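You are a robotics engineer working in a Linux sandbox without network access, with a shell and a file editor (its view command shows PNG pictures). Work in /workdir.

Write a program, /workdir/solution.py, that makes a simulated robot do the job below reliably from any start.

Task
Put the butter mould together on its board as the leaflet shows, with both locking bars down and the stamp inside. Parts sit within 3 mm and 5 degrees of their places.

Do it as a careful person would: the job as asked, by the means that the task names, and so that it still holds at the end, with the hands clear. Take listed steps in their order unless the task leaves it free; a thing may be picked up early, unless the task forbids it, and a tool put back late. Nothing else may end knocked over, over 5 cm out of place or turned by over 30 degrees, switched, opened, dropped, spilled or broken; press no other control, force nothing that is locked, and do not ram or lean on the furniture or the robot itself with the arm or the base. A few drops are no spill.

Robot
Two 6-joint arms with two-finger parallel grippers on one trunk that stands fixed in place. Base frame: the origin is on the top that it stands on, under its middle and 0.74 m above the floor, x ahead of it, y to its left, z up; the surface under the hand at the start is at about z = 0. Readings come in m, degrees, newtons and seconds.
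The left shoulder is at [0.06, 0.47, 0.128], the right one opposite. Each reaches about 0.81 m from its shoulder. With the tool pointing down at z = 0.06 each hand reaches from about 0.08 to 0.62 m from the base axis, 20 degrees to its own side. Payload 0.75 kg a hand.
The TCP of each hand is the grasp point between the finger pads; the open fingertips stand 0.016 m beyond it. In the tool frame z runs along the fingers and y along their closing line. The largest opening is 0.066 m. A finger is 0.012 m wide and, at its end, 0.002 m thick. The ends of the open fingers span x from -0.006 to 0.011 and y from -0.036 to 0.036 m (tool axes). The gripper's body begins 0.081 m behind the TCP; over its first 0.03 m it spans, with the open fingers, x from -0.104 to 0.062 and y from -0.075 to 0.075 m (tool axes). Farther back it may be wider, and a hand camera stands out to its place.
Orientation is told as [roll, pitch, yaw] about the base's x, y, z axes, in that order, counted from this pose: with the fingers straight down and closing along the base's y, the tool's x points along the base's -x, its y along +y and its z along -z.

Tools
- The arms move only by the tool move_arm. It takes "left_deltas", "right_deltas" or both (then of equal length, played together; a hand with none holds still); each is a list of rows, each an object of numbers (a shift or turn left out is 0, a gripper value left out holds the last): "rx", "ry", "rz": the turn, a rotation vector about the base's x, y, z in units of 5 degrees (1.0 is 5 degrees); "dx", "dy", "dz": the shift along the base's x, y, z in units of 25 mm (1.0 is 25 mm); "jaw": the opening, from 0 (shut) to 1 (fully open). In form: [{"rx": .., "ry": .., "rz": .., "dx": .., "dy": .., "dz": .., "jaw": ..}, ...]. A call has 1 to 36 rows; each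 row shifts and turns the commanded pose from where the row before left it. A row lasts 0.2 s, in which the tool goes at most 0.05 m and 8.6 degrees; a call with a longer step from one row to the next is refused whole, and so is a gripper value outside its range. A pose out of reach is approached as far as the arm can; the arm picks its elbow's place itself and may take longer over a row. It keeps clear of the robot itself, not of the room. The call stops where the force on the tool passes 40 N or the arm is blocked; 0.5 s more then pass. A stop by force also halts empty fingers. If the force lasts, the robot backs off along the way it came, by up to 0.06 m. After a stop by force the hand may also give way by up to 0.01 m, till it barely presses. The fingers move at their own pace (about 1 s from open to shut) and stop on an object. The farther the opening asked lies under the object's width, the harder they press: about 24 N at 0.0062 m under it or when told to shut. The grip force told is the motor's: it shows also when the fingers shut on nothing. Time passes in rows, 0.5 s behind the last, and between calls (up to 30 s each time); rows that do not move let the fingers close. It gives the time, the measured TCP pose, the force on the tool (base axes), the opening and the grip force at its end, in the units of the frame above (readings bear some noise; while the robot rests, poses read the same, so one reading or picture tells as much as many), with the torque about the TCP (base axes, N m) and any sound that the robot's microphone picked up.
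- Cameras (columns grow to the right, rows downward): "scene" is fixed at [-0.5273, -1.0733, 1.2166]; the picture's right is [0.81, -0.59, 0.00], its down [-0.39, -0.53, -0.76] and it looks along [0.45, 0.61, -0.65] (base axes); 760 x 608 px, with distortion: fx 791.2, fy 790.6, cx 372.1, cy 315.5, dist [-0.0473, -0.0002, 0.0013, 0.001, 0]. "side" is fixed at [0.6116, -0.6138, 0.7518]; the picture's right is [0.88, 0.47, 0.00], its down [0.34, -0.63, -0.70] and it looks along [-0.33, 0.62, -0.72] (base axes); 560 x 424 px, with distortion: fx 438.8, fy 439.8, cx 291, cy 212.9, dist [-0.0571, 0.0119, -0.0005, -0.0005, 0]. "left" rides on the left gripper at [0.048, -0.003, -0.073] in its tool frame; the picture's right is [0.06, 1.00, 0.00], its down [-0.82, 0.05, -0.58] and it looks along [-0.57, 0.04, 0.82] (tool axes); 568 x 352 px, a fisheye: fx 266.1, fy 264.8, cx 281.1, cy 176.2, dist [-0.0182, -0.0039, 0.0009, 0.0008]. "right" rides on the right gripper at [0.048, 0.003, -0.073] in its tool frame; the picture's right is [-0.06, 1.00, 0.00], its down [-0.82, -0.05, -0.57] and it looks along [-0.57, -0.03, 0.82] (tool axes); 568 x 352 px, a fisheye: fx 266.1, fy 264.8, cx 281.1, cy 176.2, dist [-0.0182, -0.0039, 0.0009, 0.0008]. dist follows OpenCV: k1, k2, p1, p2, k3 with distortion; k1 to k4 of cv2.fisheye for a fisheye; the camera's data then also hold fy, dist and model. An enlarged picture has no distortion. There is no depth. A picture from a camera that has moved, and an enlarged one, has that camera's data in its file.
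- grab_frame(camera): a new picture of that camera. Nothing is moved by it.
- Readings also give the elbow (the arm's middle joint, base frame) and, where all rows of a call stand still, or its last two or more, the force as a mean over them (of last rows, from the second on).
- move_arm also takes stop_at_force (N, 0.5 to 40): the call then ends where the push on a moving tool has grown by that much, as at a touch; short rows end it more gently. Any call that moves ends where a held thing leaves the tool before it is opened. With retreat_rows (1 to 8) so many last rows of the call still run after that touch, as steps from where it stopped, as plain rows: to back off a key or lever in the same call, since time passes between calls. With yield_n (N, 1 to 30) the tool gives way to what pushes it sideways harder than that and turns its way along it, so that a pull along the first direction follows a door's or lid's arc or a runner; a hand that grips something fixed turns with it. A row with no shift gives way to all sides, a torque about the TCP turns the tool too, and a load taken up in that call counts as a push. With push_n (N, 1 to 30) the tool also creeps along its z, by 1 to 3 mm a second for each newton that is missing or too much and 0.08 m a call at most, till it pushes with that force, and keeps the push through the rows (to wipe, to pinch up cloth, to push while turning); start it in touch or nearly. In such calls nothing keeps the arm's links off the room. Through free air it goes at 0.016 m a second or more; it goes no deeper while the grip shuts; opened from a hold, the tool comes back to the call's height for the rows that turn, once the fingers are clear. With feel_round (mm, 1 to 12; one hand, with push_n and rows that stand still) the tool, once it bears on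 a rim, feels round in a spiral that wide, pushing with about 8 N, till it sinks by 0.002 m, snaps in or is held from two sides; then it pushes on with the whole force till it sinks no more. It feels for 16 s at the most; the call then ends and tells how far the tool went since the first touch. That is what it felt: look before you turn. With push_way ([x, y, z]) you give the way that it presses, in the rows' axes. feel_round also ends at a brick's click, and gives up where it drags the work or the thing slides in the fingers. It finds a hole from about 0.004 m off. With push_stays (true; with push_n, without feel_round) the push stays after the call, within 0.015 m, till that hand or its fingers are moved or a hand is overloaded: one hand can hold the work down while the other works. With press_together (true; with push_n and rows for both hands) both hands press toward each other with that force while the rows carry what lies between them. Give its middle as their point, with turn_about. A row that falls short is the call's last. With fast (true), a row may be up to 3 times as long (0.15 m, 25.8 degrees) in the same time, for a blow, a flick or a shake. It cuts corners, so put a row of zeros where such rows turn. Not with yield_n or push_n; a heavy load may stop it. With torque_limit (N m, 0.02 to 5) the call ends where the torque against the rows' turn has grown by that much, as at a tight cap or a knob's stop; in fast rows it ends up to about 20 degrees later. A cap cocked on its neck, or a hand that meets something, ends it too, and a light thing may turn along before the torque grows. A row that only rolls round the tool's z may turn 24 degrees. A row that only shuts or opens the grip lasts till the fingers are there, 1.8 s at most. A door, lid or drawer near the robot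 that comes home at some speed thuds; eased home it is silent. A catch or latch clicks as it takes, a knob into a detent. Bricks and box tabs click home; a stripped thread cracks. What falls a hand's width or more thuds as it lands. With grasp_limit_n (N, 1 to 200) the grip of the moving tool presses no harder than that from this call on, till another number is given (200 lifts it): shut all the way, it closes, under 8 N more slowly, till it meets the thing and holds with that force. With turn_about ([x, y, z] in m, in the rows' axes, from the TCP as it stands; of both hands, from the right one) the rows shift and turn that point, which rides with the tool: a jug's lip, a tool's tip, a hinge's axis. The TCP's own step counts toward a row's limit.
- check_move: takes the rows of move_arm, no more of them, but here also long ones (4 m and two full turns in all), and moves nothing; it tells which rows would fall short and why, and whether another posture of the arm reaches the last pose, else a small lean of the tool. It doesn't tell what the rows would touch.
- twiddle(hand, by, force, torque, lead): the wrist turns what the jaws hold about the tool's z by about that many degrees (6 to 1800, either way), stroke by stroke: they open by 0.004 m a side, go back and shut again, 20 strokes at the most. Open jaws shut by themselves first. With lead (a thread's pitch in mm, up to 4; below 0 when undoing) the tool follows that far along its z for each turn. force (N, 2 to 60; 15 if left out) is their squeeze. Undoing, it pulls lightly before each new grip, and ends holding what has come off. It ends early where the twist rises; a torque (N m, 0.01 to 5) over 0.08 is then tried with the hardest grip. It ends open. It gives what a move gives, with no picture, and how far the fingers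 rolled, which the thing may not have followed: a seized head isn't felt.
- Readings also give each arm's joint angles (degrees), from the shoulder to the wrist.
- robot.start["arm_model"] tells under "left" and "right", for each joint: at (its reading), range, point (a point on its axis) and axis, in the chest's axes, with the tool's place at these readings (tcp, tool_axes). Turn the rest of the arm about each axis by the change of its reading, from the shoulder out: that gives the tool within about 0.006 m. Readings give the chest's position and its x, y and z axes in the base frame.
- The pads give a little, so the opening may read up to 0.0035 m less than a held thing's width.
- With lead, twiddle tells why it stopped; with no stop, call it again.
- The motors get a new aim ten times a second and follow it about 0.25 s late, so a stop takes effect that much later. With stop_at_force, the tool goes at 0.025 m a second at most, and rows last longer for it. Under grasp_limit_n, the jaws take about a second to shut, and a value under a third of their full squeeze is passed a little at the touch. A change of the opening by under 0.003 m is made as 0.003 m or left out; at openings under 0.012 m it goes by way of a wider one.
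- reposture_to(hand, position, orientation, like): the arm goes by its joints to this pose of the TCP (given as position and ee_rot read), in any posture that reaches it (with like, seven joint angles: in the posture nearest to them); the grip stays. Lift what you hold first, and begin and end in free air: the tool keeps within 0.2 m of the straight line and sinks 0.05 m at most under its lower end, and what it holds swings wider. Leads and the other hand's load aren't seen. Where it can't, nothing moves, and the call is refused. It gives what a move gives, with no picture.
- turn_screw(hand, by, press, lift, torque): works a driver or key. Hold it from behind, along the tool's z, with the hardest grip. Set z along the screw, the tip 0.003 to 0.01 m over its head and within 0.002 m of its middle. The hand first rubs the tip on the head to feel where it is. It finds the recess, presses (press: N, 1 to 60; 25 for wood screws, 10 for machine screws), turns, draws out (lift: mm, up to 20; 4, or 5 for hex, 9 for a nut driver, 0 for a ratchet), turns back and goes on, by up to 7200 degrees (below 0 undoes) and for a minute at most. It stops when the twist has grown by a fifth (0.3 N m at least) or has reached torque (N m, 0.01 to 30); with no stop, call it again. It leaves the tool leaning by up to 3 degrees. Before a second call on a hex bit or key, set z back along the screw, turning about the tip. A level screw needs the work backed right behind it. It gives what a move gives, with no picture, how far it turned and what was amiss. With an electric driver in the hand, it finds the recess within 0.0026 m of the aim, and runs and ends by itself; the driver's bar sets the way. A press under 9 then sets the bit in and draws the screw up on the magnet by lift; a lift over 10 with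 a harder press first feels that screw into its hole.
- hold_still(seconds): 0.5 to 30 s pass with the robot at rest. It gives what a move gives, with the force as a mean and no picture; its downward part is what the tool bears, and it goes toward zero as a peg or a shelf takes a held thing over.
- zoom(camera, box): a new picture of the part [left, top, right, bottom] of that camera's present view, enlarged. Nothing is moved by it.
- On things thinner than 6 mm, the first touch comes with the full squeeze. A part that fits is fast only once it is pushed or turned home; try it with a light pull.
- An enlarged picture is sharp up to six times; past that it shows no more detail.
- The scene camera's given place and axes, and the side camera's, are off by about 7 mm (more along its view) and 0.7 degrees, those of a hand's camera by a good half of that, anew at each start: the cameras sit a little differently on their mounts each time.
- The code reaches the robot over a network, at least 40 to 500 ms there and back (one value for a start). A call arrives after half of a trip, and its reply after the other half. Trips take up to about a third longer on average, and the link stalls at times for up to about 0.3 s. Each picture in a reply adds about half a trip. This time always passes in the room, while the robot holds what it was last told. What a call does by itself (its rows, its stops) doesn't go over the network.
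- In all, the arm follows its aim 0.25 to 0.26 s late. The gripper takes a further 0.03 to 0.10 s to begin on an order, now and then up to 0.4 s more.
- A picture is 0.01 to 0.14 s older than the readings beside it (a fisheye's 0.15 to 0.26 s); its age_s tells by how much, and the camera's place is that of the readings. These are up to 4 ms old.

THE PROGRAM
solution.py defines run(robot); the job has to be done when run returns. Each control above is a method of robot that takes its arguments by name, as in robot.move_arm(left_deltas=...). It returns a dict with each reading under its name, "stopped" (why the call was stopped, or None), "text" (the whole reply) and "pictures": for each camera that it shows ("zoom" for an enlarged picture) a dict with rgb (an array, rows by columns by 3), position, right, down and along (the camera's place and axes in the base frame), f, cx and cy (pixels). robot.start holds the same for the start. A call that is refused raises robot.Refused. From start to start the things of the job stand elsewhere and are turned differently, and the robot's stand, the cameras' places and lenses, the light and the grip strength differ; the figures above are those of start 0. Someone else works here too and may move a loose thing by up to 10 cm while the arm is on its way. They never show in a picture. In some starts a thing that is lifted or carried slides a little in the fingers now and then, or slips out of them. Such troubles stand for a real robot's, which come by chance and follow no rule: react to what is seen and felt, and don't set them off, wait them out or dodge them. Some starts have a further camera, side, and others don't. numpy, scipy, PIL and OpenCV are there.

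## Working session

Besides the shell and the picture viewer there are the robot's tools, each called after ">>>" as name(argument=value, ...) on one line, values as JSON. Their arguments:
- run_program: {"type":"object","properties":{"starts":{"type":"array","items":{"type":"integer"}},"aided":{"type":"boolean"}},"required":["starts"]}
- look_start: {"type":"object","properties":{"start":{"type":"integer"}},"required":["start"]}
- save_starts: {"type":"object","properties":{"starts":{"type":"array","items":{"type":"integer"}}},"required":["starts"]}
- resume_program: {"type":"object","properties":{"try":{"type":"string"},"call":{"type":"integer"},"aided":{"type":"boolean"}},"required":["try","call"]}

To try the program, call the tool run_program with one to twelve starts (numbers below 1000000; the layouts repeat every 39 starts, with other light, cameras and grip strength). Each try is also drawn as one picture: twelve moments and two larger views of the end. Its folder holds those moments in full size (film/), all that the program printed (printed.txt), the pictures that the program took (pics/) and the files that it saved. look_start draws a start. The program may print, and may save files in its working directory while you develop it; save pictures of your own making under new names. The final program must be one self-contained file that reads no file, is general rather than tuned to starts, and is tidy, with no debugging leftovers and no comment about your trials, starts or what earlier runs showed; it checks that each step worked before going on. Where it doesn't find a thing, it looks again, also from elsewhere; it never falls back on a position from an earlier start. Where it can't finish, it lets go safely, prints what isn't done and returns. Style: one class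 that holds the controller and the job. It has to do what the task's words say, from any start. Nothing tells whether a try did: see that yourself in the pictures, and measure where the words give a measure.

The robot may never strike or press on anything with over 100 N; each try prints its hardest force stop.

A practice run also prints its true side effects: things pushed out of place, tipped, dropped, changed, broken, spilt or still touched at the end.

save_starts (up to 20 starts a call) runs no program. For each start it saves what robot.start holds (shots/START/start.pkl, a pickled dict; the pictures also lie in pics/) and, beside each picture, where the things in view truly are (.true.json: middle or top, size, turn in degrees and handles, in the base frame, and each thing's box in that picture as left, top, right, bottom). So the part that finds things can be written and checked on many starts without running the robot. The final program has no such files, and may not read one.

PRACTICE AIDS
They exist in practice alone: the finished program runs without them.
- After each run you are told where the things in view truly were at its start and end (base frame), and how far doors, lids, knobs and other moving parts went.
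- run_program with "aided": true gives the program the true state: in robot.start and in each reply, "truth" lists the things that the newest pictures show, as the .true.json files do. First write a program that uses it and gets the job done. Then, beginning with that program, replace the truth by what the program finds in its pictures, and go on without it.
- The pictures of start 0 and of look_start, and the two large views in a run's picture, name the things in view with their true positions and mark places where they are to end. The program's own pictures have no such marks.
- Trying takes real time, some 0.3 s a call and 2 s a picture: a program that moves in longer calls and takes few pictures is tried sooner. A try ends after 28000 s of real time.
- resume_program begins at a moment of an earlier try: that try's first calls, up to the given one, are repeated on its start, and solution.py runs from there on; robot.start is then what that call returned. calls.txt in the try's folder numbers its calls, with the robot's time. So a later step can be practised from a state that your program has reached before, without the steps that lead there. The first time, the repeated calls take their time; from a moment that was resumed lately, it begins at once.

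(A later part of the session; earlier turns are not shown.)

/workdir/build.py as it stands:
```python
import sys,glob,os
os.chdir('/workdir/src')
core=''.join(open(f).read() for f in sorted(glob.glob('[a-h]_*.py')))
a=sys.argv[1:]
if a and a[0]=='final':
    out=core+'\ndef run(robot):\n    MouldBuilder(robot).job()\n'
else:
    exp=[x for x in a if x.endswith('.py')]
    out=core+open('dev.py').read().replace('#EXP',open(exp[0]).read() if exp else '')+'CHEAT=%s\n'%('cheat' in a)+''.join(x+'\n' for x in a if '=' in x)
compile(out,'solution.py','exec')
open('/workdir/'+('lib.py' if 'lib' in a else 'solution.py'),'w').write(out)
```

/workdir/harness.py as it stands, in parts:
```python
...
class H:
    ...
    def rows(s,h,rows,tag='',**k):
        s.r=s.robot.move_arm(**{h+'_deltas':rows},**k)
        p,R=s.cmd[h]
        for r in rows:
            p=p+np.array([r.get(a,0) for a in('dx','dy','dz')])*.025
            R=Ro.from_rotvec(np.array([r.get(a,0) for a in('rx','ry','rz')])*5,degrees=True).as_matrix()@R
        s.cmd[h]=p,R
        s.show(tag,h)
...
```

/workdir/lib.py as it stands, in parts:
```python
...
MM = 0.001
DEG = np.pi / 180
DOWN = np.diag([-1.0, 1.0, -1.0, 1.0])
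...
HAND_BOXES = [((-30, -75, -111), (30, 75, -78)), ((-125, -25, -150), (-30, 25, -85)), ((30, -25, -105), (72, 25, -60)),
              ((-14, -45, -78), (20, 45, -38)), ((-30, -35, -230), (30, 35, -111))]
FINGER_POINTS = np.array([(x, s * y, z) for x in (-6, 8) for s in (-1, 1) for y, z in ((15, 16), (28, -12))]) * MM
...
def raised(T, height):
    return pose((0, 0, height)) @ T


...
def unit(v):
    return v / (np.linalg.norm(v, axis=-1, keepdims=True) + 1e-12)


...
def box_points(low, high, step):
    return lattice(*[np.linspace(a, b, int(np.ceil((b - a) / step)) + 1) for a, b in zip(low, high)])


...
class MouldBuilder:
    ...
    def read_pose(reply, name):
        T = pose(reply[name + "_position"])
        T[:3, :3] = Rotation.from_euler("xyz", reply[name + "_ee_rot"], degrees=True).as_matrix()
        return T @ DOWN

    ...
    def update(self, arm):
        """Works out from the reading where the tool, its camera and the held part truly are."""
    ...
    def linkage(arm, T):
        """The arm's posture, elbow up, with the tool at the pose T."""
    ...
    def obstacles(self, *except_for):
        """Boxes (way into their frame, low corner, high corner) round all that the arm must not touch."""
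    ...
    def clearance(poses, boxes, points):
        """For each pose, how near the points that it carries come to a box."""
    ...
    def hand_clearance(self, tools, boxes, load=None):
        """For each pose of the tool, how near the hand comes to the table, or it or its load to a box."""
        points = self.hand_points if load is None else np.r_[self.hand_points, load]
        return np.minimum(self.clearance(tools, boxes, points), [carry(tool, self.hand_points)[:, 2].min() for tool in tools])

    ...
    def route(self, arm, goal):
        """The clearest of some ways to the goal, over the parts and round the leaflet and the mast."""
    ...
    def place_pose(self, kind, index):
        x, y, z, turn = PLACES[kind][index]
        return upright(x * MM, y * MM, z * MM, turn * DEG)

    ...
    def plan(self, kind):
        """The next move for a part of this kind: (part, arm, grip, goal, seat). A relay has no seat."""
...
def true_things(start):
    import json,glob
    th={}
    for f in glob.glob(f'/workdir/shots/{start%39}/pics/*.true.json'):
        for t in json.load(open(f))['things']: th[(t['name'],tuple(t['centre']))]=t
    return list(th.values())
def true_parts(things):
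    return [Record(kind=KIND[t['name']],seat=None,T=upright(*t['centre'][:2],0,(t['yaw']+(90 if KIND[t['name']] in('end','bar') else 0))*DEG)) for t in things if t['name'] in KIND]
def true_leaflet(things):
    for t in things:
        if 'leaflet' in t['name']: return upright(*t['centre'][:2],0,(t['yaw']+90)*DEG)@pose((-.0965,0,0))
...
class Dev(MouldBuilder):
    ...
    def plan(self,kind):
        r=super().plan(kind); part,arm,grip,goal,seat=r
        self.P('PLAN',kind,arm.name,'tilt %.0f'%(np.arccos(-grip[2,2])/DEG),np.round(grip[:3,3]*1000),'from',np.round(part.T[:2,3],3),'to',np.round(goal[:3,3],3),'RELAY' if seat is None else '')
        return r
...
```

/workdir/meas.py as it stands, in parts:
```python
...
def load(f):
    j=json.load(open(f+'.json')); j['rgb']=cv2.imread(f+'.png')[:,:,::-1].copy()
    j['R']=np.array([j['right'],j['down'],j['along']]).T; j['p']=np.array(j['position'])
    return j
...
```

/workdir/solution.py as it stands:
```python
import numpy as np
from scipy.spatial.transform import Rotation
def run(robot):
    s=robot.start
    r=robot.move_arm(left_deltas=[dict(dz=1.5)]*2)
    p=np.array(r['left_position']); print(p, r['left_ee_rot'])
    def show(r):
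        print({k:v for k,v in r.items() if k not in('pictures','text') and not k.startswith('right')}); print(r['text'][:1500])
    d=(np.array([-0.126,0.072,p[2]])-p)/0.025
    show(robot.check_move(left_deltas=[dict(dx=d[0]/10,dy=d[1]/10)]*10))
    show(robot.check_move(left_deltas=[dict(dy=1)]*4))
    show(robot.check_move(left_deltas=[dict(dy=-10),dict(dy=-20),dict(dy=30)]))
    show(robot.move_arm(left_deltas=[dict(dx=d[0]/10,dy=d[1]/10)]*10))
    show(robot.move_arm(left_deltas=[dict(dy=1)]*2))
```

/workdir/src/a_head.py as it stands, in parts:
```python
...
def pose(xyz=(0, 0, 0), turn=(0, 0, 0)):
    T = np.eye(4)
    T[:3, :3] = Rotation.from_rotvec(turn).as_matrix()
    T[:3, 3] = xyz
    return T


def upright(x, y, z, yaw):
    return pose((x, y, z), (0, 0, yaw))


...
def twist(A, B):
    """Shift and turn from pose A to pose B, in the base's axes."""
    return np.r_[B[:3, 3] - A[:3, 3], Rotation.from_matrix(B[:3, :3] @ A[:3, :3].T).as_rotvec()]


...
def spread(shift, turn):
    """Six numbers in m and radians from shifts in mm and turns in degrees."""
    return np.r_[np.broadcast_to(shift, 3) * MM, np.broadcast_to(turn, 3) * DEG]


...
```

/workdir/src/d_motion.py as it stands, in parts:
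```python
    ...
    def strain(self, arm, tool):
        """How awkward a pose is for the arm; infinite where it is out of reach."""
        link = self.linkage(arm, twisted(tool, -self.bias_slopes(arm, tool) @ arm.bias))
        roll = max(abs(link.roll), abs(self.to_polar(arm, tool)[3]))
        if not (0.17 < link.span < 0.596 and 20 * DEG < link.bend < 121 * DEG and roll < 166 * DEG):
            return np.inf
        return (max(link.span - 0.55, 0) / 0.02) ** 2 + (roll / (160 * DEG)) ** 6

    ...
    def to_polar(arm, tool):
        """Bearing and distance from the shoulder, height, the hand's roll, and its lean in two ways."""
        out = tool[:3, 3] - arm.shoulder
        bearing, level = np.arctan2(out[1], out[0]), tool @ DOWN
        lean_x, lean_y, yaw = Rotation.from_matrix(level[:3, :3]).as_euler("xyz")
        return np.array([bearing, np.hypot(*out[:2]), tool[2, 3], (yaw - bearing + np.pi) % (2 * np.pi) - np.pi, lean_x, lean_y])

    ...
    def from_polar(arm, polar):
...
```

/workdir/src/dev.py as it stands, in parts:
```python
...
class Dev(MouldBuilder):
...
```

```bash
cd /workdir && grep -v "^right\|^chest\|^left_" runs/014_start46/printed.txt | sed "s/'truth'.*//" | cut -c1-900
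```

```text
[0.1309 0.0713 0.1719] [4.2, 3.7, -90.8]
{'stopped': None, 'left hand would fall short': "row 6, 7, 8, 9, 10 (row 6: the arm would meet the robot's body; short by 0.012 m and 0.0 degrees; another posture of the arm reaches the last pose)", 
left hand would fall short: row 6, 7, 8, 9, 10 (row 6: the arm would meet the robot's body; short by 0.012 m and 0.0 degrees; another posture of the arm reaches the last pose)
{'stopped': None, 'every row is in reach': '', 
every row is in reach
{'stopped': None, 'left hand would fall short': 'row 1, 2, 3 (row 1: the arm is stretched; short by 0.111 m and 0.0 degrees; another posture of the arm reaches the last pose)', 
left hand would fall short: row 1, 2, 3 (row 1: the arm is stretched; short by 0.111 m and 0.0 degrees; another posture of the arm reaches the last pose)
{'stopped': None, 't': 66.6, 'left_position': [-0.0094, 0.0743, 0.1784], 'left_ee_rot': [5.0, 2.5, -91.0], 'left_wrist_force': [0.7, 2.5, -1.6], 'left_torque': [-0.01, -0.05, 0.0], 'left_grip_width': 0.0347, 'left_grip_force': 0.1, 'left_joint angles': [102.2, 10.9, 0.0, 85.6, -4.4, 87.0, 11.4], 'left_elbow': [0.036, 0.357, 0.4109], 'left hand out of reach, approached as far as the arm can': "row 6 (row 6: the arm would meet the robot's body; short by 0.013 m and 0.0 degrees)", "left joints allow a turn about the tool's z of": [0.0, -20.0], 'chest position': [-0.0, 0.0002, 0.1279], 'chest axes': [[1.0, 0.0, 0.0], [0.0, 1.0, 0.0], [0.0, 0.0, 1.0]], 
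t: 66.6
left hand out of reach, approached as far as the arm can: row 6 (row 6: the arm would meet the robot's body; short by 0.013 m and 0.0 degrees)
left joints allow a turn about the tool's z of: [0.0, -20.0]
{'stopped': None, 't': 67.5, 'left_position': [-0.0098, 0.0757, 0.1771], 'left_ee_rot': [5.1, 2.7, -90.9], 'left_wrist_force': [-1.2, -2.9, 1.4], 'left_torque': [0.03, -0.04, -0.05], 'left_grip_width': 0.0347, 'left_grip_force': 0.1, 'left_joint angles': [102.3, 10.9, 0.0, 85.8, -4.4, 87.0, 11.6], 'left_elbow': [0.036, 0.357, 0.4109], 'left hand out of reach, approached as far as the arm can': "row 1 (row 1: the arm would meet the robot's body; short by 0.02 m and 0.0 degrees)", "left joints allow a turn about the tool's z of": [0.0, -30.0], 'chest position': [-0.0, 0.0002, 0.1279], 'chest axes': [[1.0, 0.0, 0.0], [0.0, 1.0, 0.0], [0.0, 0.0, 1.0]], 
t: 67.5
left hand out of reach, approached as far as the arm can: row 1 (row 1: the arm would meet the robot's body; short by 0.02 m and 0.0 degrees)
left joints allow a turn about the tool's z of: [0.0, -30.0]
```

```bash
cd /workdir && cat > src/dev_exp5.py <<'EOF'
import re
def probe(self):
    arm=self.arms[0]; out=[]
    for z in (0.04,0.1,0.18):
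      for ang in (0,45,90,125):
        for yaw in range(0,360,45):
            d=np.array([np.cos(ang*DEG),np.sin(ang*DEG),0])
            pre=upright(*(d*0.24)[:2],z,yaw*DEG)@DOWN
            if np.isinf(self.strain(arm,pre)): continue
            a,b=self.to_polar(arm,arm.read),self.to_polar(arm,pre)
            tools=[self.from_polar(arm,p) for p in np.linspace(a,b,9)[1:]]
            tools+=[pose(-d*0.01*k)@tools[-1] for k in range(1,24)]
            last=arm.read; rows=[]
            for t in tools:
                m=twist(last,t); last=t
                rows.append(dict(zip(("dx","dy","dz","rx","ry","rz"),map(float,m/spread(25,5)))))
            r=self.robot.check_move(left_deltas=rows)
            m=re.search(r"\(row (\d+): ([^;]*); short by ([\d.]+)",r['text'])
            if m:
                k=int(m[1])-1
                out.append((z,ang,yaw,k,m[2],float(m[3]),tools[k],tools[k-1]))
    pickle.dump(out,open('probe.pkl','wb'))
Dev.job=probe
EOF
python3 build.py dev_exp5.py
```

```text
(no output)
```

>>> run_program(starts=[0], aided=true)

```text
start 0: the program ran to its end; ended at 10 s after 93 calls; force stops 0; side effects: none; picture: runs/015_start0/film.png
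truly, at the start (base frame, m): mould board middle [0.281, 0.003, 0.011], turned -81.0 degrees; grooved mould side middle [0.234, 0.324, 0.03], turned 56.0 degrees; mould end middle [0.151, -0.191, 0.026], turned -87.0 degrees; notched locking bar middle [0.222, -0.381, 0.014], turned 51.0 degrees; grooved mould side middle [0.34, 0.3, 0.03], turned 87.0 degrees; mould end middle [0.284, -0.203, 0.026], turned -119.0 degrees; notched locking bar middle [0.402, -0.209, 0.014], turned -163.0 degrees; butter stamp middle [0.501, 0.357, 0.042], turned 171.0 degrees; mould leaflet middle [0.602, 0.041, 0.133], turned -85.0 degrees
truly, at the end (base frame, m): mould board middle [0.281, 0.003, 0.011], turned -81.0 degrees; grooved mould side middle [0.234, 0.324, 0.03], turned 56.0 degrees; mould end middle [0.151, -0.191, 0.026], turned -87.0 degrees; notched locking bar middle [0.222, -0.381, 0.014], turned 51.0 degrees; grooved mould side middle [0.34, 0.3, 0.03], turned 87.0 degrees; mould end middle [0.284, -0.203, 0.026], turned -119.0 degrees; notched locking bar middle [0.402, -0.209, 0.014], turned -163.0 degrees; butter stamp middle [0.501, 0.357, 0.042], turned 171.0 degrees; mould leaflet middle [0.602, 0.041, 0.133], turned -85.0 degrees
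```

```bash
cd /workdir && python3 build.py lib && cat > t12.py <<'EOF'
from lib import *
import pickle
class R: 
    start=pickle.load(open('shots/0/start.pkl','rb')); Refused=Exception
m=MouldBuilder(R)
out=pickle.load(open('runs/015_start0/probe.pkl','rb'))
arm=m.arms[0]
B=m.obstacles()
dense=np.vstack([box_points(l,h,8) for l,h in HAND_BOXES])*MM
for z,ang,yaw,k,why,short,T,T0 in out:
    if 'body' not in why: 
        print(z,ang,yaw,k,why); continue
    if k<8: print(z,ang,yaw,k,'early'); continue
    d=unit(T[:3,3]-T0[:3,3]); S=pose(-d*short)@T
    l=m.linkage(arm,S)
    fa=np.linspace(l.elbow,l.wrist,20)
    print(z,ang,yaw,k,np.round(S[:2,3]*1000),'base %.0f mast %.0f | coarse %.0f fore %.0f'%(1000*m.clearance([S],B[:2],dense)[0],1000*m.clearance([S],B[2:3],dense)[0],1000*m.clearance([S],B[:3],m.hand_points)[0],1000*m.clearance([np.eye(4)],B[2:3],fa)[0]))
EOF
python3 t12.py
```

```text
0.04 0 0 25 [70.  0.] base -7 mast -21 | coarse -25 fore 78
0.04 0 45 23 [86.  0.] base -4 mast -2 | coarse -4 fore 94
0.04 0 90 22 joint 6 at its end (1 is at the shoulder)
0.04 0 135 24 [82.  0.] base -4 mast -4 | coarse -4 fore 90
0.04 0 180 21 [109.   0.] base 33 mast -21 | coarse -25 fore 116
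0.04 0 225 24 [81.  0.] base -5 mast -4 | coarse -5 fore 89
0.04 0 270 22 [93.  0.] base -7 mast -5 | coarse -7 fore 100
0.04 0 315 23 [86.  0.] base -4 mast -2 | coarse -4 fore 94
0.04 45 0 23 [61. 61.] base -4 mast 5 | coarse -4 fore 78
0.04 45 45 24 [53. 53.] base -5 mast -23 | coarse -23 fore 68
0.04 45 90 19 joint 6 at its end (1 is at the shoulder)
0.04 45 135 22 [66. 66.] base -7 mast -11 | coarse -11 fore 85
0.04 45 180 24 [59. 59.] base -3 mast 5 | coarse -3 fore 75
0.04 45 225 20 [81. 81.] base 39 mast -24 | coarse -18 fore 105
0.04 45 270 24 [58. 58.] base -4 mast 3 | coarse -4 fore 74
0.04 45 315 22 [67. 67.] base -7 mast -9 | coarse -9 fore 86
0.04 90 0 22 [-0. 94.] base -7 mast -6 | coarse -7 fore 70
0.04 90 45 23 [-0. 85.] base -5 mast -9 | coarse -9 fore 61
0.04 90 90 24 [-0. 82.] base -0 mast -15 | coarse -15 fore 58
0.04 90 135 23 [-0. 87.] base -3 mast -12 | coarse -12 fore 63
0.04 90 180 22 [-0. 97.] base -7 mast -3 | coarse -5 fore 73
0.04 90 225 22 [-0. 94.] base 8 mast -11 | coarse -5 fore 70
0.04 90 270 19 [ -0. 129.] base 40 mast -21 | coarse -21 fore 105
0.04 90 315 24 [-0. 81.] base -5 mast -16 | coarse -16 fore 57
0.04 125 0 22 [-57.  82.] base -1 mast -18 | coarse -18 fore 57
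0.04 125 90 4 early
0.04 125 135 4 early
0.04 125 180 4 early
0.04 125 225 5 early
0.04 125 270 19 [-73. 104.] base 35 mast -11 | coarse -11 fore 79
0.04 125 315 19 [-73. 105.] base 40 mast -23 | coarse -23 fore 80
0.1 0 0 27 [50.  0.] base 53 mast -21 | coarse -25 fore 75
0.1 0 45 26 [56.  0.] base 53 mast -8 | coarse -7 fore 81
0.1 0 90 22 joint 6 at its end (1 is at the shoulder)
0.1 0 135 27 [53.  0.] base 53 mast -10 | coarse -6 fore 78
0.1 0 180 23 [88.  0.] base 54 mast -21 | coarse -25 fore 112
0.1 0 225 27 [48.  0.] base 53 mast -10 | coarse -11 fore 74
0.1 0 270 25 [65.  0.] base 53 mast -16 | coarse -16 fore 90
0.1 0 315 26 [56.  0.] base 53 mast -8 | coarse -7 fore 81
0.1 45 0 27 [33. 33.] base 53 mast -17 | coarse -17 fore 59
0.1 45 45 27 [35. 35.] base 53 mast -23 | coarse -23 fore 62
0.1 45 90 19 joint 6 at its end (1 is at the shoulder)
0.1 45 135 24 [53. 53.] base 53 mast -14 | coarse -6 fore 83
0.1 45 180 25 [47. 47.] base 53 mast -3 | coarse -3 fore 75
0.1 45 225 22 [66. 66.] base 56 mast -24 | coarse -21 fore 100
0.1 45 270 26 [45. 45.] base 53 mast -10 | coarse -10 fore 73
0.1 45 315 25 [49. 49.] base 53 mast -19 | coarse -10 fore 78
0.1 90 0 23 [-0. 88.] base 53 mast -12 | coarse -12 fore 69
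0.1 90 45 25 [-0. 70.] base 53 mast -24 | coarse -24 fore 53
0.1 90 90 27 [-0. 49.] base 53 mast -23 | coarse -23 fore 36
0.1 90 135 23 [-0. 85.] base 53 mast -14 | coarse -14 fore 66
0.1 90 180 23 [-0. 91.] base 53 mast -9 | coarse -9 fore 71
0.1 90 225 21 [ -0. 111.] base 57 mast -11 | coarse -6 fore 90
0.1 90 270 21 [ -0. 107.] base 61 mast -23 | coarse -19 fore 86
0.1 90 315 23 [-0. 85.] base 53 mast -14 | coarse -14 fore 66
0.1 125 0 21 [-64.  92.] base 53 mast -8 | coarse -8 fore 67
0.1 125 90 22 [-55.  79.] base 53 mast -18 | coarse -18 fore 54
0.1 125 135 4 early
0.1 125 180 4 early
0.1 125 225 5 early
0.1 125 270 17 [-85. 121.] base 80 mast -16 | coarse -16 fore 96
0.1 125 315 24 [-44.  63.] base 53 mast -22 | coarse -18 fore 38
0.18 0 0 29 [24.  0.] base 133 mast -21 | coarse -25 fore 72
0.18 0 45 30 [19.  0.] base 133 mast -16 | coarse -14 fore 68
0.18 0 90 22 joint 6 at its end (1 is at the shoulder)
0.18 0 135 30 [19.  0.] base 133 mast -16 | coarse -14 fore 68
0.18 0 180 26 [61.  0.] base 133 mast -21 | coarse -25 fore 108
0.18 0 225 30 [15.  0.] base 133 mast -16 | coarse -14 fore 64
0.18 0 270 28 [37.  0.] base 133 mast -21 | coarse -21 fore 85
0.18 0 315 30 [19.  0.] base 133 mast -16 | coarse -14 fore 68
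0.18 45 0 29 [21. 21.] base 133 mast -22 | coarse -21 fore 70
0.18 45 45 30 [10. 10.] base 133 mast -22 | coarse -17 fore 59
0.18 45 90 19 joint 6 at its end (1 is at the shoulder)
0.18 45 135 27 [33. 33.] base 133 mast -24 | coarse -24 fore 81
0.18 45 180 26 [43. 43.] base 133 mast -7 | coarse -7 fore 93
0.18 45 270 27 [31. 31.] base 133 mast -24 | coarse -24 fore 80
0.18 45 315 27 [32. 32.] base 133 mast -25 | coarse -25 fore 80
0.18 90 0 26 [-0. 62.] base 133 mast -13 | coarse -12 fore 62
0.18 90 45 26 [-0. 58.] base 133 mast -25 | coarse -18 fore 59
0.18 90 90 27 [-0. 49.] base 133 mast -13 | coarse -13 fore 55
0.18 90 135 24 [-0. 79.] base 133 mast -15 | coarse -15 fore 73
0.18 90 180 27 [-0. 45.] base 133 mast -13 | coarse -13 fore 53
0.18 90 225 21 [ -0. 111.] base 135 mast -20 | coarse -20 fore 99
0.18 90 270 27 [-0. 45.] base 133 mast -10 | coarse -10 fore 53
0.18 90 315 24 [-0. 75.] base 133 mast -19 | coarse -15 fore 70
0.18 125 0 20 [-65.  93.] base 133 mast -7 | coarse -7 fore 68
0.18 125 90 22 [-58.  83.] base 133 mast -14 | coarse -14 fore 58
0.18 125 135 4 early
0.18 125 180 5 early
0.18 125 225 5 early
0.18 125 270 16 [-92. 131.] base 151 mast -19 | coarse -19 fore 106
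0.18 125 315 23 [-53.  75.] base 134 mast -13 | coarse -5 fore 50
```

```bash
cd /workdir && cat > t13.py <<'EOF'
from lib import *
import pickle
class R: 
    start=pickle.load(open('shots/7/start.pkl','rb')); Refused=Exception
m=MouldBuilder(R)
th=true_things(7); m.parts=true_parts(th); m.board=[p for p in m.parts if p.kind=='board'][0]; m.leaflet=true_leaflet(th); m.lost=[]; m.wall=upright(0.6,0,0,0)
s=[p for p in m.parts if p.kind=='side']; a=max(s,key=lambda p:p.T[0,3]); a.seat=m.place_pose('side',0); a.T=m.board.T@a.seat
arm=m.arms[0]; arm.read=MouldBuilder.read_pose({'left_position':[0.1309,0.0713,0.105],'left_ee_rot':[4.2,3.7,-90.8]},'left'); m.update(arm)
part,arm,grip,goal,seat=m.plan('side')
g=raised(part.T@grip,0.07)
print(m.to_polar(arm,arm.tool)*[1/DEG,1,1,1/DEG,1/DEG,1/DEG],m.to_polar(arm,g)*[1/DEG,1,1,1/DEG,1/DEG,1/DEG])
tools=m.route(arm,g)
B=m.obstacles()
c=m.hand_clearance(tools,B,FINGER_POINTS)
for t,x in zip(tools,c): print(np.round(m.to_polar(arm,t)*[1/DEG,1000,1000,1/DEG,1/DEG,1/DEG]),np.round(t[:2,3]*1000),round(x*1000))
EOF
python3 t13.py
```

```text
[-79.90516627   0.40507091   0.105      -10.89483373   4.2
   3.7       ] [-1.15372418e+02  4.36172466e-01  1.11000000e-01 -1.06275817e+01
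  0.00000000e+00  8.00000000e+00]
[-80. 405. 131. -11.   4.   4.] [131.  71.] 40
[-83. 382. 145. -11.   4.   4.] [103.  91.] 44
[-87. 359. 159. -11.   4.   4.] [ 79. 112.] 38
[-91. 336. 173. -11.   4.   4.] [ 57. 134.] 13
[-94. 313. 187. -11.   4.   4.] [ 38. 158.] 13
[-98. 290. 201. -11.   4.   4.] [ 21. 183.] 34
[-98. 290. 201. -11.   0.   8.] [ 21. 183.] 24
[-101.  319.  187.  -11.    0.    8.] [ -2. 157.] -6
[-105.  348.  173.  -11.    0.    8.] [-29. 133.] -18
[-108.  378.  159.  -11.    0.    8.] [-59. 111.] -6
[-112.  407.  145.  -11.    0.    8.] [-91.  92.] -11
[-115.  436.  131.  -11.    0.    8.] [-127.   76.] 1
[-115.  436.  111.  -11.    0.    8.] [-127.   76.] 7
```

```bash
cd /workdir && sed -n 170,232p runs/013_start41/out.txt | cut -c1-175; grep -h "WORK\|RELEASE" runs/013_start{41,44,73}/out.txt | cut -c1-90
```

```text
 254  494 PLAN bar right tilt 8 [ 0.  0. 25.] from [ 0.378 -0.339] to [0.272 0.02  0.056] 
 256  500   look r 1 d [  1.59  -0.80   0.27 | -0.25   0.07   0.13]  bo1.00 ba1.00 ba1.00
 258  502   look r 1 d [ -0.22   0.14  -0.29 |  0.02   0.06   0.01]  ba1.00
 263  510   look r 2 d [  0.00   0.00   0.00 |  0.00   0.00   0.00] grip [ -0.04   1.60  -0.29 |  0.05   0.01  -0.23] ba*1.00 bo1.00 ba0.08
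 266  520   look r 2 d [ -1.18  -0.18   1.33 |  0.30   0.15  -0.10] grip [  1.16   0.00  -2.45 |  0.03   0.95  -0.22] bo1.00 en1.00 en0.96 si0.98 si0.94 ba*0.96
 271  527   look r 4 d [ -0.15  -0.04  -0.53 |  0.00  -0.14  -0.04] grip [ -0.73  -0.09   0.28 | -0.04  -1.39  -0.09] bo0.99 en0.97 en0.98 si0.95 si0.93 ba*0.94 ba1.00
 271  527    step bar to 17 [ -1.96   1.16  30.54 |  0.56   5.23  -0.10] load 0.0 
 272  529    step bar to 17 [ -0.26  -1.14  20.21 |  0.26   5.21   0.36] load 0.0 
 273  530    step bar to 17 [  0.22  -2.69  17.63 | -0.05   5.48   0.41] load 0.4 
 273  530    step bar to 15 [  0.22  -2.69  17.63 | -0.05   5.48   0.41] load 0.4 
 274  531    step bar to 15 [  0.94  -1.56  16.48 |  0.12   5.79   0.38] load -0.4 
 275  533    step bar to 15 [  1.05  -0.10  16.30 | -0.16   5.97   0.03] load 0.1 
 276  534    step bar to 15 [  0.77   0.12  15.82 | -0.07   6.08  -0.09] load 0.7 
 276  534    step bar to 12 [  0.77   0.12  15.82 | -0.07   6.08  -0.09] load 0.7 
 277  536    step bar to 12 [  0.39   1.06  15.85 |  0.12   6.19  -0.02] load -1.0 
 278  537    step bar to 12 [ -0.43   1.49  14.87 |  0.21   6.30  -0.04] load -0.6 
 279  539    step bar to 12 [ -0.10   1.52  12.35 |  0.13   6.20  -0.42] load 0.8 
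 280  540    step bar to 12 [ -0.19   1.40  11.95 |  0.13   6.20  -0.42] load 1.4 
 281  542    step bar to 12 [  0.03   1.12  11.32 |  0.14   6.00  -0.52] load 0.2 
 282  544    step bar to 12 [ -1.04  -0.33   9.00 |  0.03   5.89  -0.00] load -1.0 
 282  544    step bar to 9.500 [ -1.04  -0.33   9.00 |  0.03   5.89  -0.00] load -1.0 
 283  545    step bar to 9.500 [  0.26  -0.70   8.75 | -0.05   5.58   0.01] load -0.2 
 283  545    step bar to 7.500 [  0.26  -0.70   8.75 | -0.05   5.58   0.01] load -0.2 
 284  547    step bar to 7.500 [  1.50  -0.73   8.50 | -0.03   5.28   0.11] load 0.1 
 285  549    step bar to 7.500 [  0.29   0.33   8.13 |  0.26   5.40   0.07] load 0.0 
 285  549    step bar to 4.500 [  0.29   0.33   8.13 |  0.26   5.40   0.07] load 0.0 
 286  551    step bar to 4.500 [  0.17  -0.44   3.59 |  0.11   4.49   0.30] load 1.0 
 287  552    step bar to 4.500 [  0.35  -0.51   2.93 | -0.06   4.08   0.23] load 0.1 
 288  554    step bar to 4.500 [  0.16  -0.64   2.93 | -0.06   4.08   0.23] load -1.4 
 289  555    step bar to 4.500 [ -0.03  -0.67   3.73 | -0.06   4.08   0.23] load -0.5 
 289  555    step bar to 0 [ -0.03  -0.67   3.73 | -0.06   4.08   0.23] load -0.5 
 290  557    step bar to 0 [ -0.60  -0.48   1.42 |  0.18   1.41   0.10] load -0.1 
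 291  558    step bar to 0 [ -0.58  -0.33  -0.18 | -0.06   0.59   0.03] load -1.2 
 292  560    step bar to 0 [ -0.69  -0.36  -0.61 | -0.05   0.39   0.13] load 0.1 
 293  562    step bar to 0 [ -0.70  -0.26  -0.71 | -0.05   0.39   0.13] load 3.1 
 293  562 WORK bar True calls 22
 296  567   look r 2 d [ -0.06  -0.13   0.25 | -0.03   0.04  -0.00] grip [ -0.53   0.16  -0.96 | -0.01   0.74   0.15] bo1.00 en1.00 si0.99 si0.57 ba*0.93 en0.96
 303  581   look r 4 d [  0.01  -0.06  -0.09 |  0.15   0.01  -0.03] grip [  0.38  -0.12   1.36 |  0.12  -1.06  -0.17] bo0.98 en0.97 en1.00 si0.95 si0.96 ba*0.97 ba1.00
 303  581    step bar to 17 [ -1.43  -0.81  33.03 |  0.17   5.18   0.51] load 0.0 
 304  583    step bar to 17 [  0.29  -1.70  26.42 |  0.13   5.87   0.52] load 0.0 
 305  584    step bar to 17 [  0.97  -1.17  23.53 |  0.12   5.97   0.62] load 0.4 
 306  586    step bar to 17 [  1.15   0.36  20.46 | -0.06   6.16   0.06] load -0.3 
 307  587    step bar to 17 [  1.26   0.65  18.88 |  0.04   6.27  -0.26] load 0.4 
 308  588    step bar to 17 [  0.71   1.03  18.42 |  0.13   6.48  -0.38] load 1.0 
 309  590    step bar to 17 [  1.63   0.94  15.84 |  0.15   5.98  -0.38] load 0.0 
 309  590    step bar to 15 [  1.63   0.94  15.84 |  0.15   5.98  -0.38] load 0.0 
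 309  590    step bar to 12 [  1.63   0.94  15.84 |  0.15   5.98  -0.38] load 0.0 
 310  591    step bar to 12 [  0.57   0.48  13.24 |  0.15   5.98  -0.47] load -0.2 
 311  593    step bar to 12 [ -0.83   0.39  12.55 |  0.24   5.99  -0.19] load 0.1 
 311  593    step bar to 9.500 [ -0.83   0.39  12.55 |  0.24   5.99  -0.19] load 0.1 
 312  595    step bar to 9.500 [  0.08  -0.09   9.54 |  0.08   5.38  -0.16] load -1.2 
 312  595    step bar to 7.500 [  0.08  -0.09   9.54 |  0.08   5.38  -0.16] load -1.2 
 313  596    step bar to 7.500 [ -0.79   0.03   9.47 |  0.17   5.48  -0.27] load 0.1 
 314  598    step bar to 7.500 [  0.06  -0.05   7.25 |  0.18   5.38  -0.27] load 0.6 
 314  598    step bar to 4.500 [  0.06  -0.05   7.25 |  0.18   5.38  -0.27] load 0.6 
 315  600    step bar to 4.500 [  0.97   0.02   4.98 | -0.06   4.37  -0.13] load 0.2 
 316  601    step bar to 4.500 [  0.55  -0.26   3.77 | -0.05   4.27  -0.03] load -0.8 
 317  603    step bar to 4.500 [ -0.60   0.26   4.46 | -0.05   4.17  -0.03] load -0.5 
 317  603    step bar to 0 [ -0.60   0.26   4.46 | -0.05   4.17  -0.03] load -0.5 
 318  605    step bar to 0 [ -0.38   0.12   1.82 |  0.09   1.58   0.07] load -1.1 
 319  607    step bar to 0 [ -1.04   0.31  -0.08 |  0.24   0.69  -0.05] load 0.4 
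 320  608    step bar to 0 [ -0.95   0.31  -0.21 |  0.25   0.49  -0.05] load 2.0 
 321  610    step bar to 0 [ -0.95   0.31  -0.31 |  0.25   0.49  -0.05] load 4.9 
  66  143 WORK side True calls 14
  69  147 RELEASE [ -0.96   0.62   0.00 |  0.11  -0.46  -0.04] [-2.7  1.8  6.7] board [353
 129  269 WORK side True calls 22
 132  274 RELEASE [  0.42   0.15   0.13 | -0.57   0.07   0.04] [ 1.2 -2.   4.9] board [354
 187  381 WORK end True calls 29
 190  386 RELEASE [  1.16  -0.57   0.06 | -0.65  -0.78  -0.22] [-0.1  0.   7. ] board [354
 246  481 WORK end True calls 31
 249  486 RELEASE [  1.00  -0.93  -0.24 | -0.66   0.10  -0.07] [ 0.  -1.9 10.9] board [354
 293  562 WORK bar True calls 22
 321  610 WORK bar True calls 18
 352  659 WORK bar True calls 20
 385  711 WORK bar True calls 22
 420  768 WORK bar True calls 24
 454  822 WORK bar True calls 22
 489  879 WORK bar True calls 24
 492  884 RELEASE [ -1.98  -0.49  -0.62 |  0.29   0.91  -0.19] [ 0.8 -1.9 10.2] board [355
  54  137 WORK side True calls 21
  57  142 RELEASE [ -0.25   0.84   0.15 |  0.18  -0.08  -0.07] [-0.5  2.1 10.1] board [383
 135  348 WORK side True calls 23
 138  354 RELEASE [ -1.29  -0.01   0.27 |  0.26  -0.30   0.22] [-5.8 -7.7  6.8] board [383
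 192  462 WORK end True calls 28
 195  469 RELEASE [  0.58   0.60  -0.51 |  0.23  -0.27  -0.59] [-0.6 -2.   9.7] board [381
 278  663 WORK end True calls 26
 281  668 RELEASE [ -1.65  -0.57  -0.35 | -0.25   1.08  -0.27] [-0.7  1.  14. ] board [380
 339  789 WORK bar True calls 31
 342  795 RELEASE [ -0.35   1.08   0.04 |  0.76  -0.03  -0.04] [-0.7 -0.6 11.3] board [380
  48  128 WORK side True calls 17
  51  135 RELEASE [  0.24   0.64   0.26 | -0.06  -0.09  -0.02] [-2.3 -1.7  9.5] board [297
  99  257 WORK side True calls 21
 102  264 RELEASE [ -0.43   0.12   0.02 | -0.01   0.04  -0.07] [-2.3  1.7  6.5] board [297
 152  376 WORK end True calls 24
 155  381 RELEASE [ -0.31  -0.29  -0.34 |  0.29   0.21  -0.11] [-0.8  1.1  7.3] board [297
 201  472 WORK end True calls 23
 204  478 RELEASE [ -0.84  -0.75  -0.12 | -0.28   0.34  -0.06] [ 1.6 -0.8 10.3] board [296
 243  561 WORK bar True calls 17
 246  567 RELEASE [ -1.01  -0.20   0.02 | -0.20   0.05   0.10] [-1.2  2.5 12.1] board [296
 287  659 WORK bar True calls 19
 319  732 WORK bar True calls 21
 345  793 WORK bar True calls 16
 374  857 WORK bar True calls 18
 405  925 WORK bar True calls 21
 436  990 WORK bar True calls 21
 466 1051 WORK bar True calls 20
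 469 1058 RELEASE [ -1.12  -1.02  -0.68 | -0.88   0.87  -0.35] [-1.7  2.2  6.7] board [296
 521 1156 WORK stamp True calls 27
 524 1160 RELEASE [  0.08   0.47  -0.24 |  0.17   0.27  -0.30] [ 0.  -0.1 10. ] board [296
```

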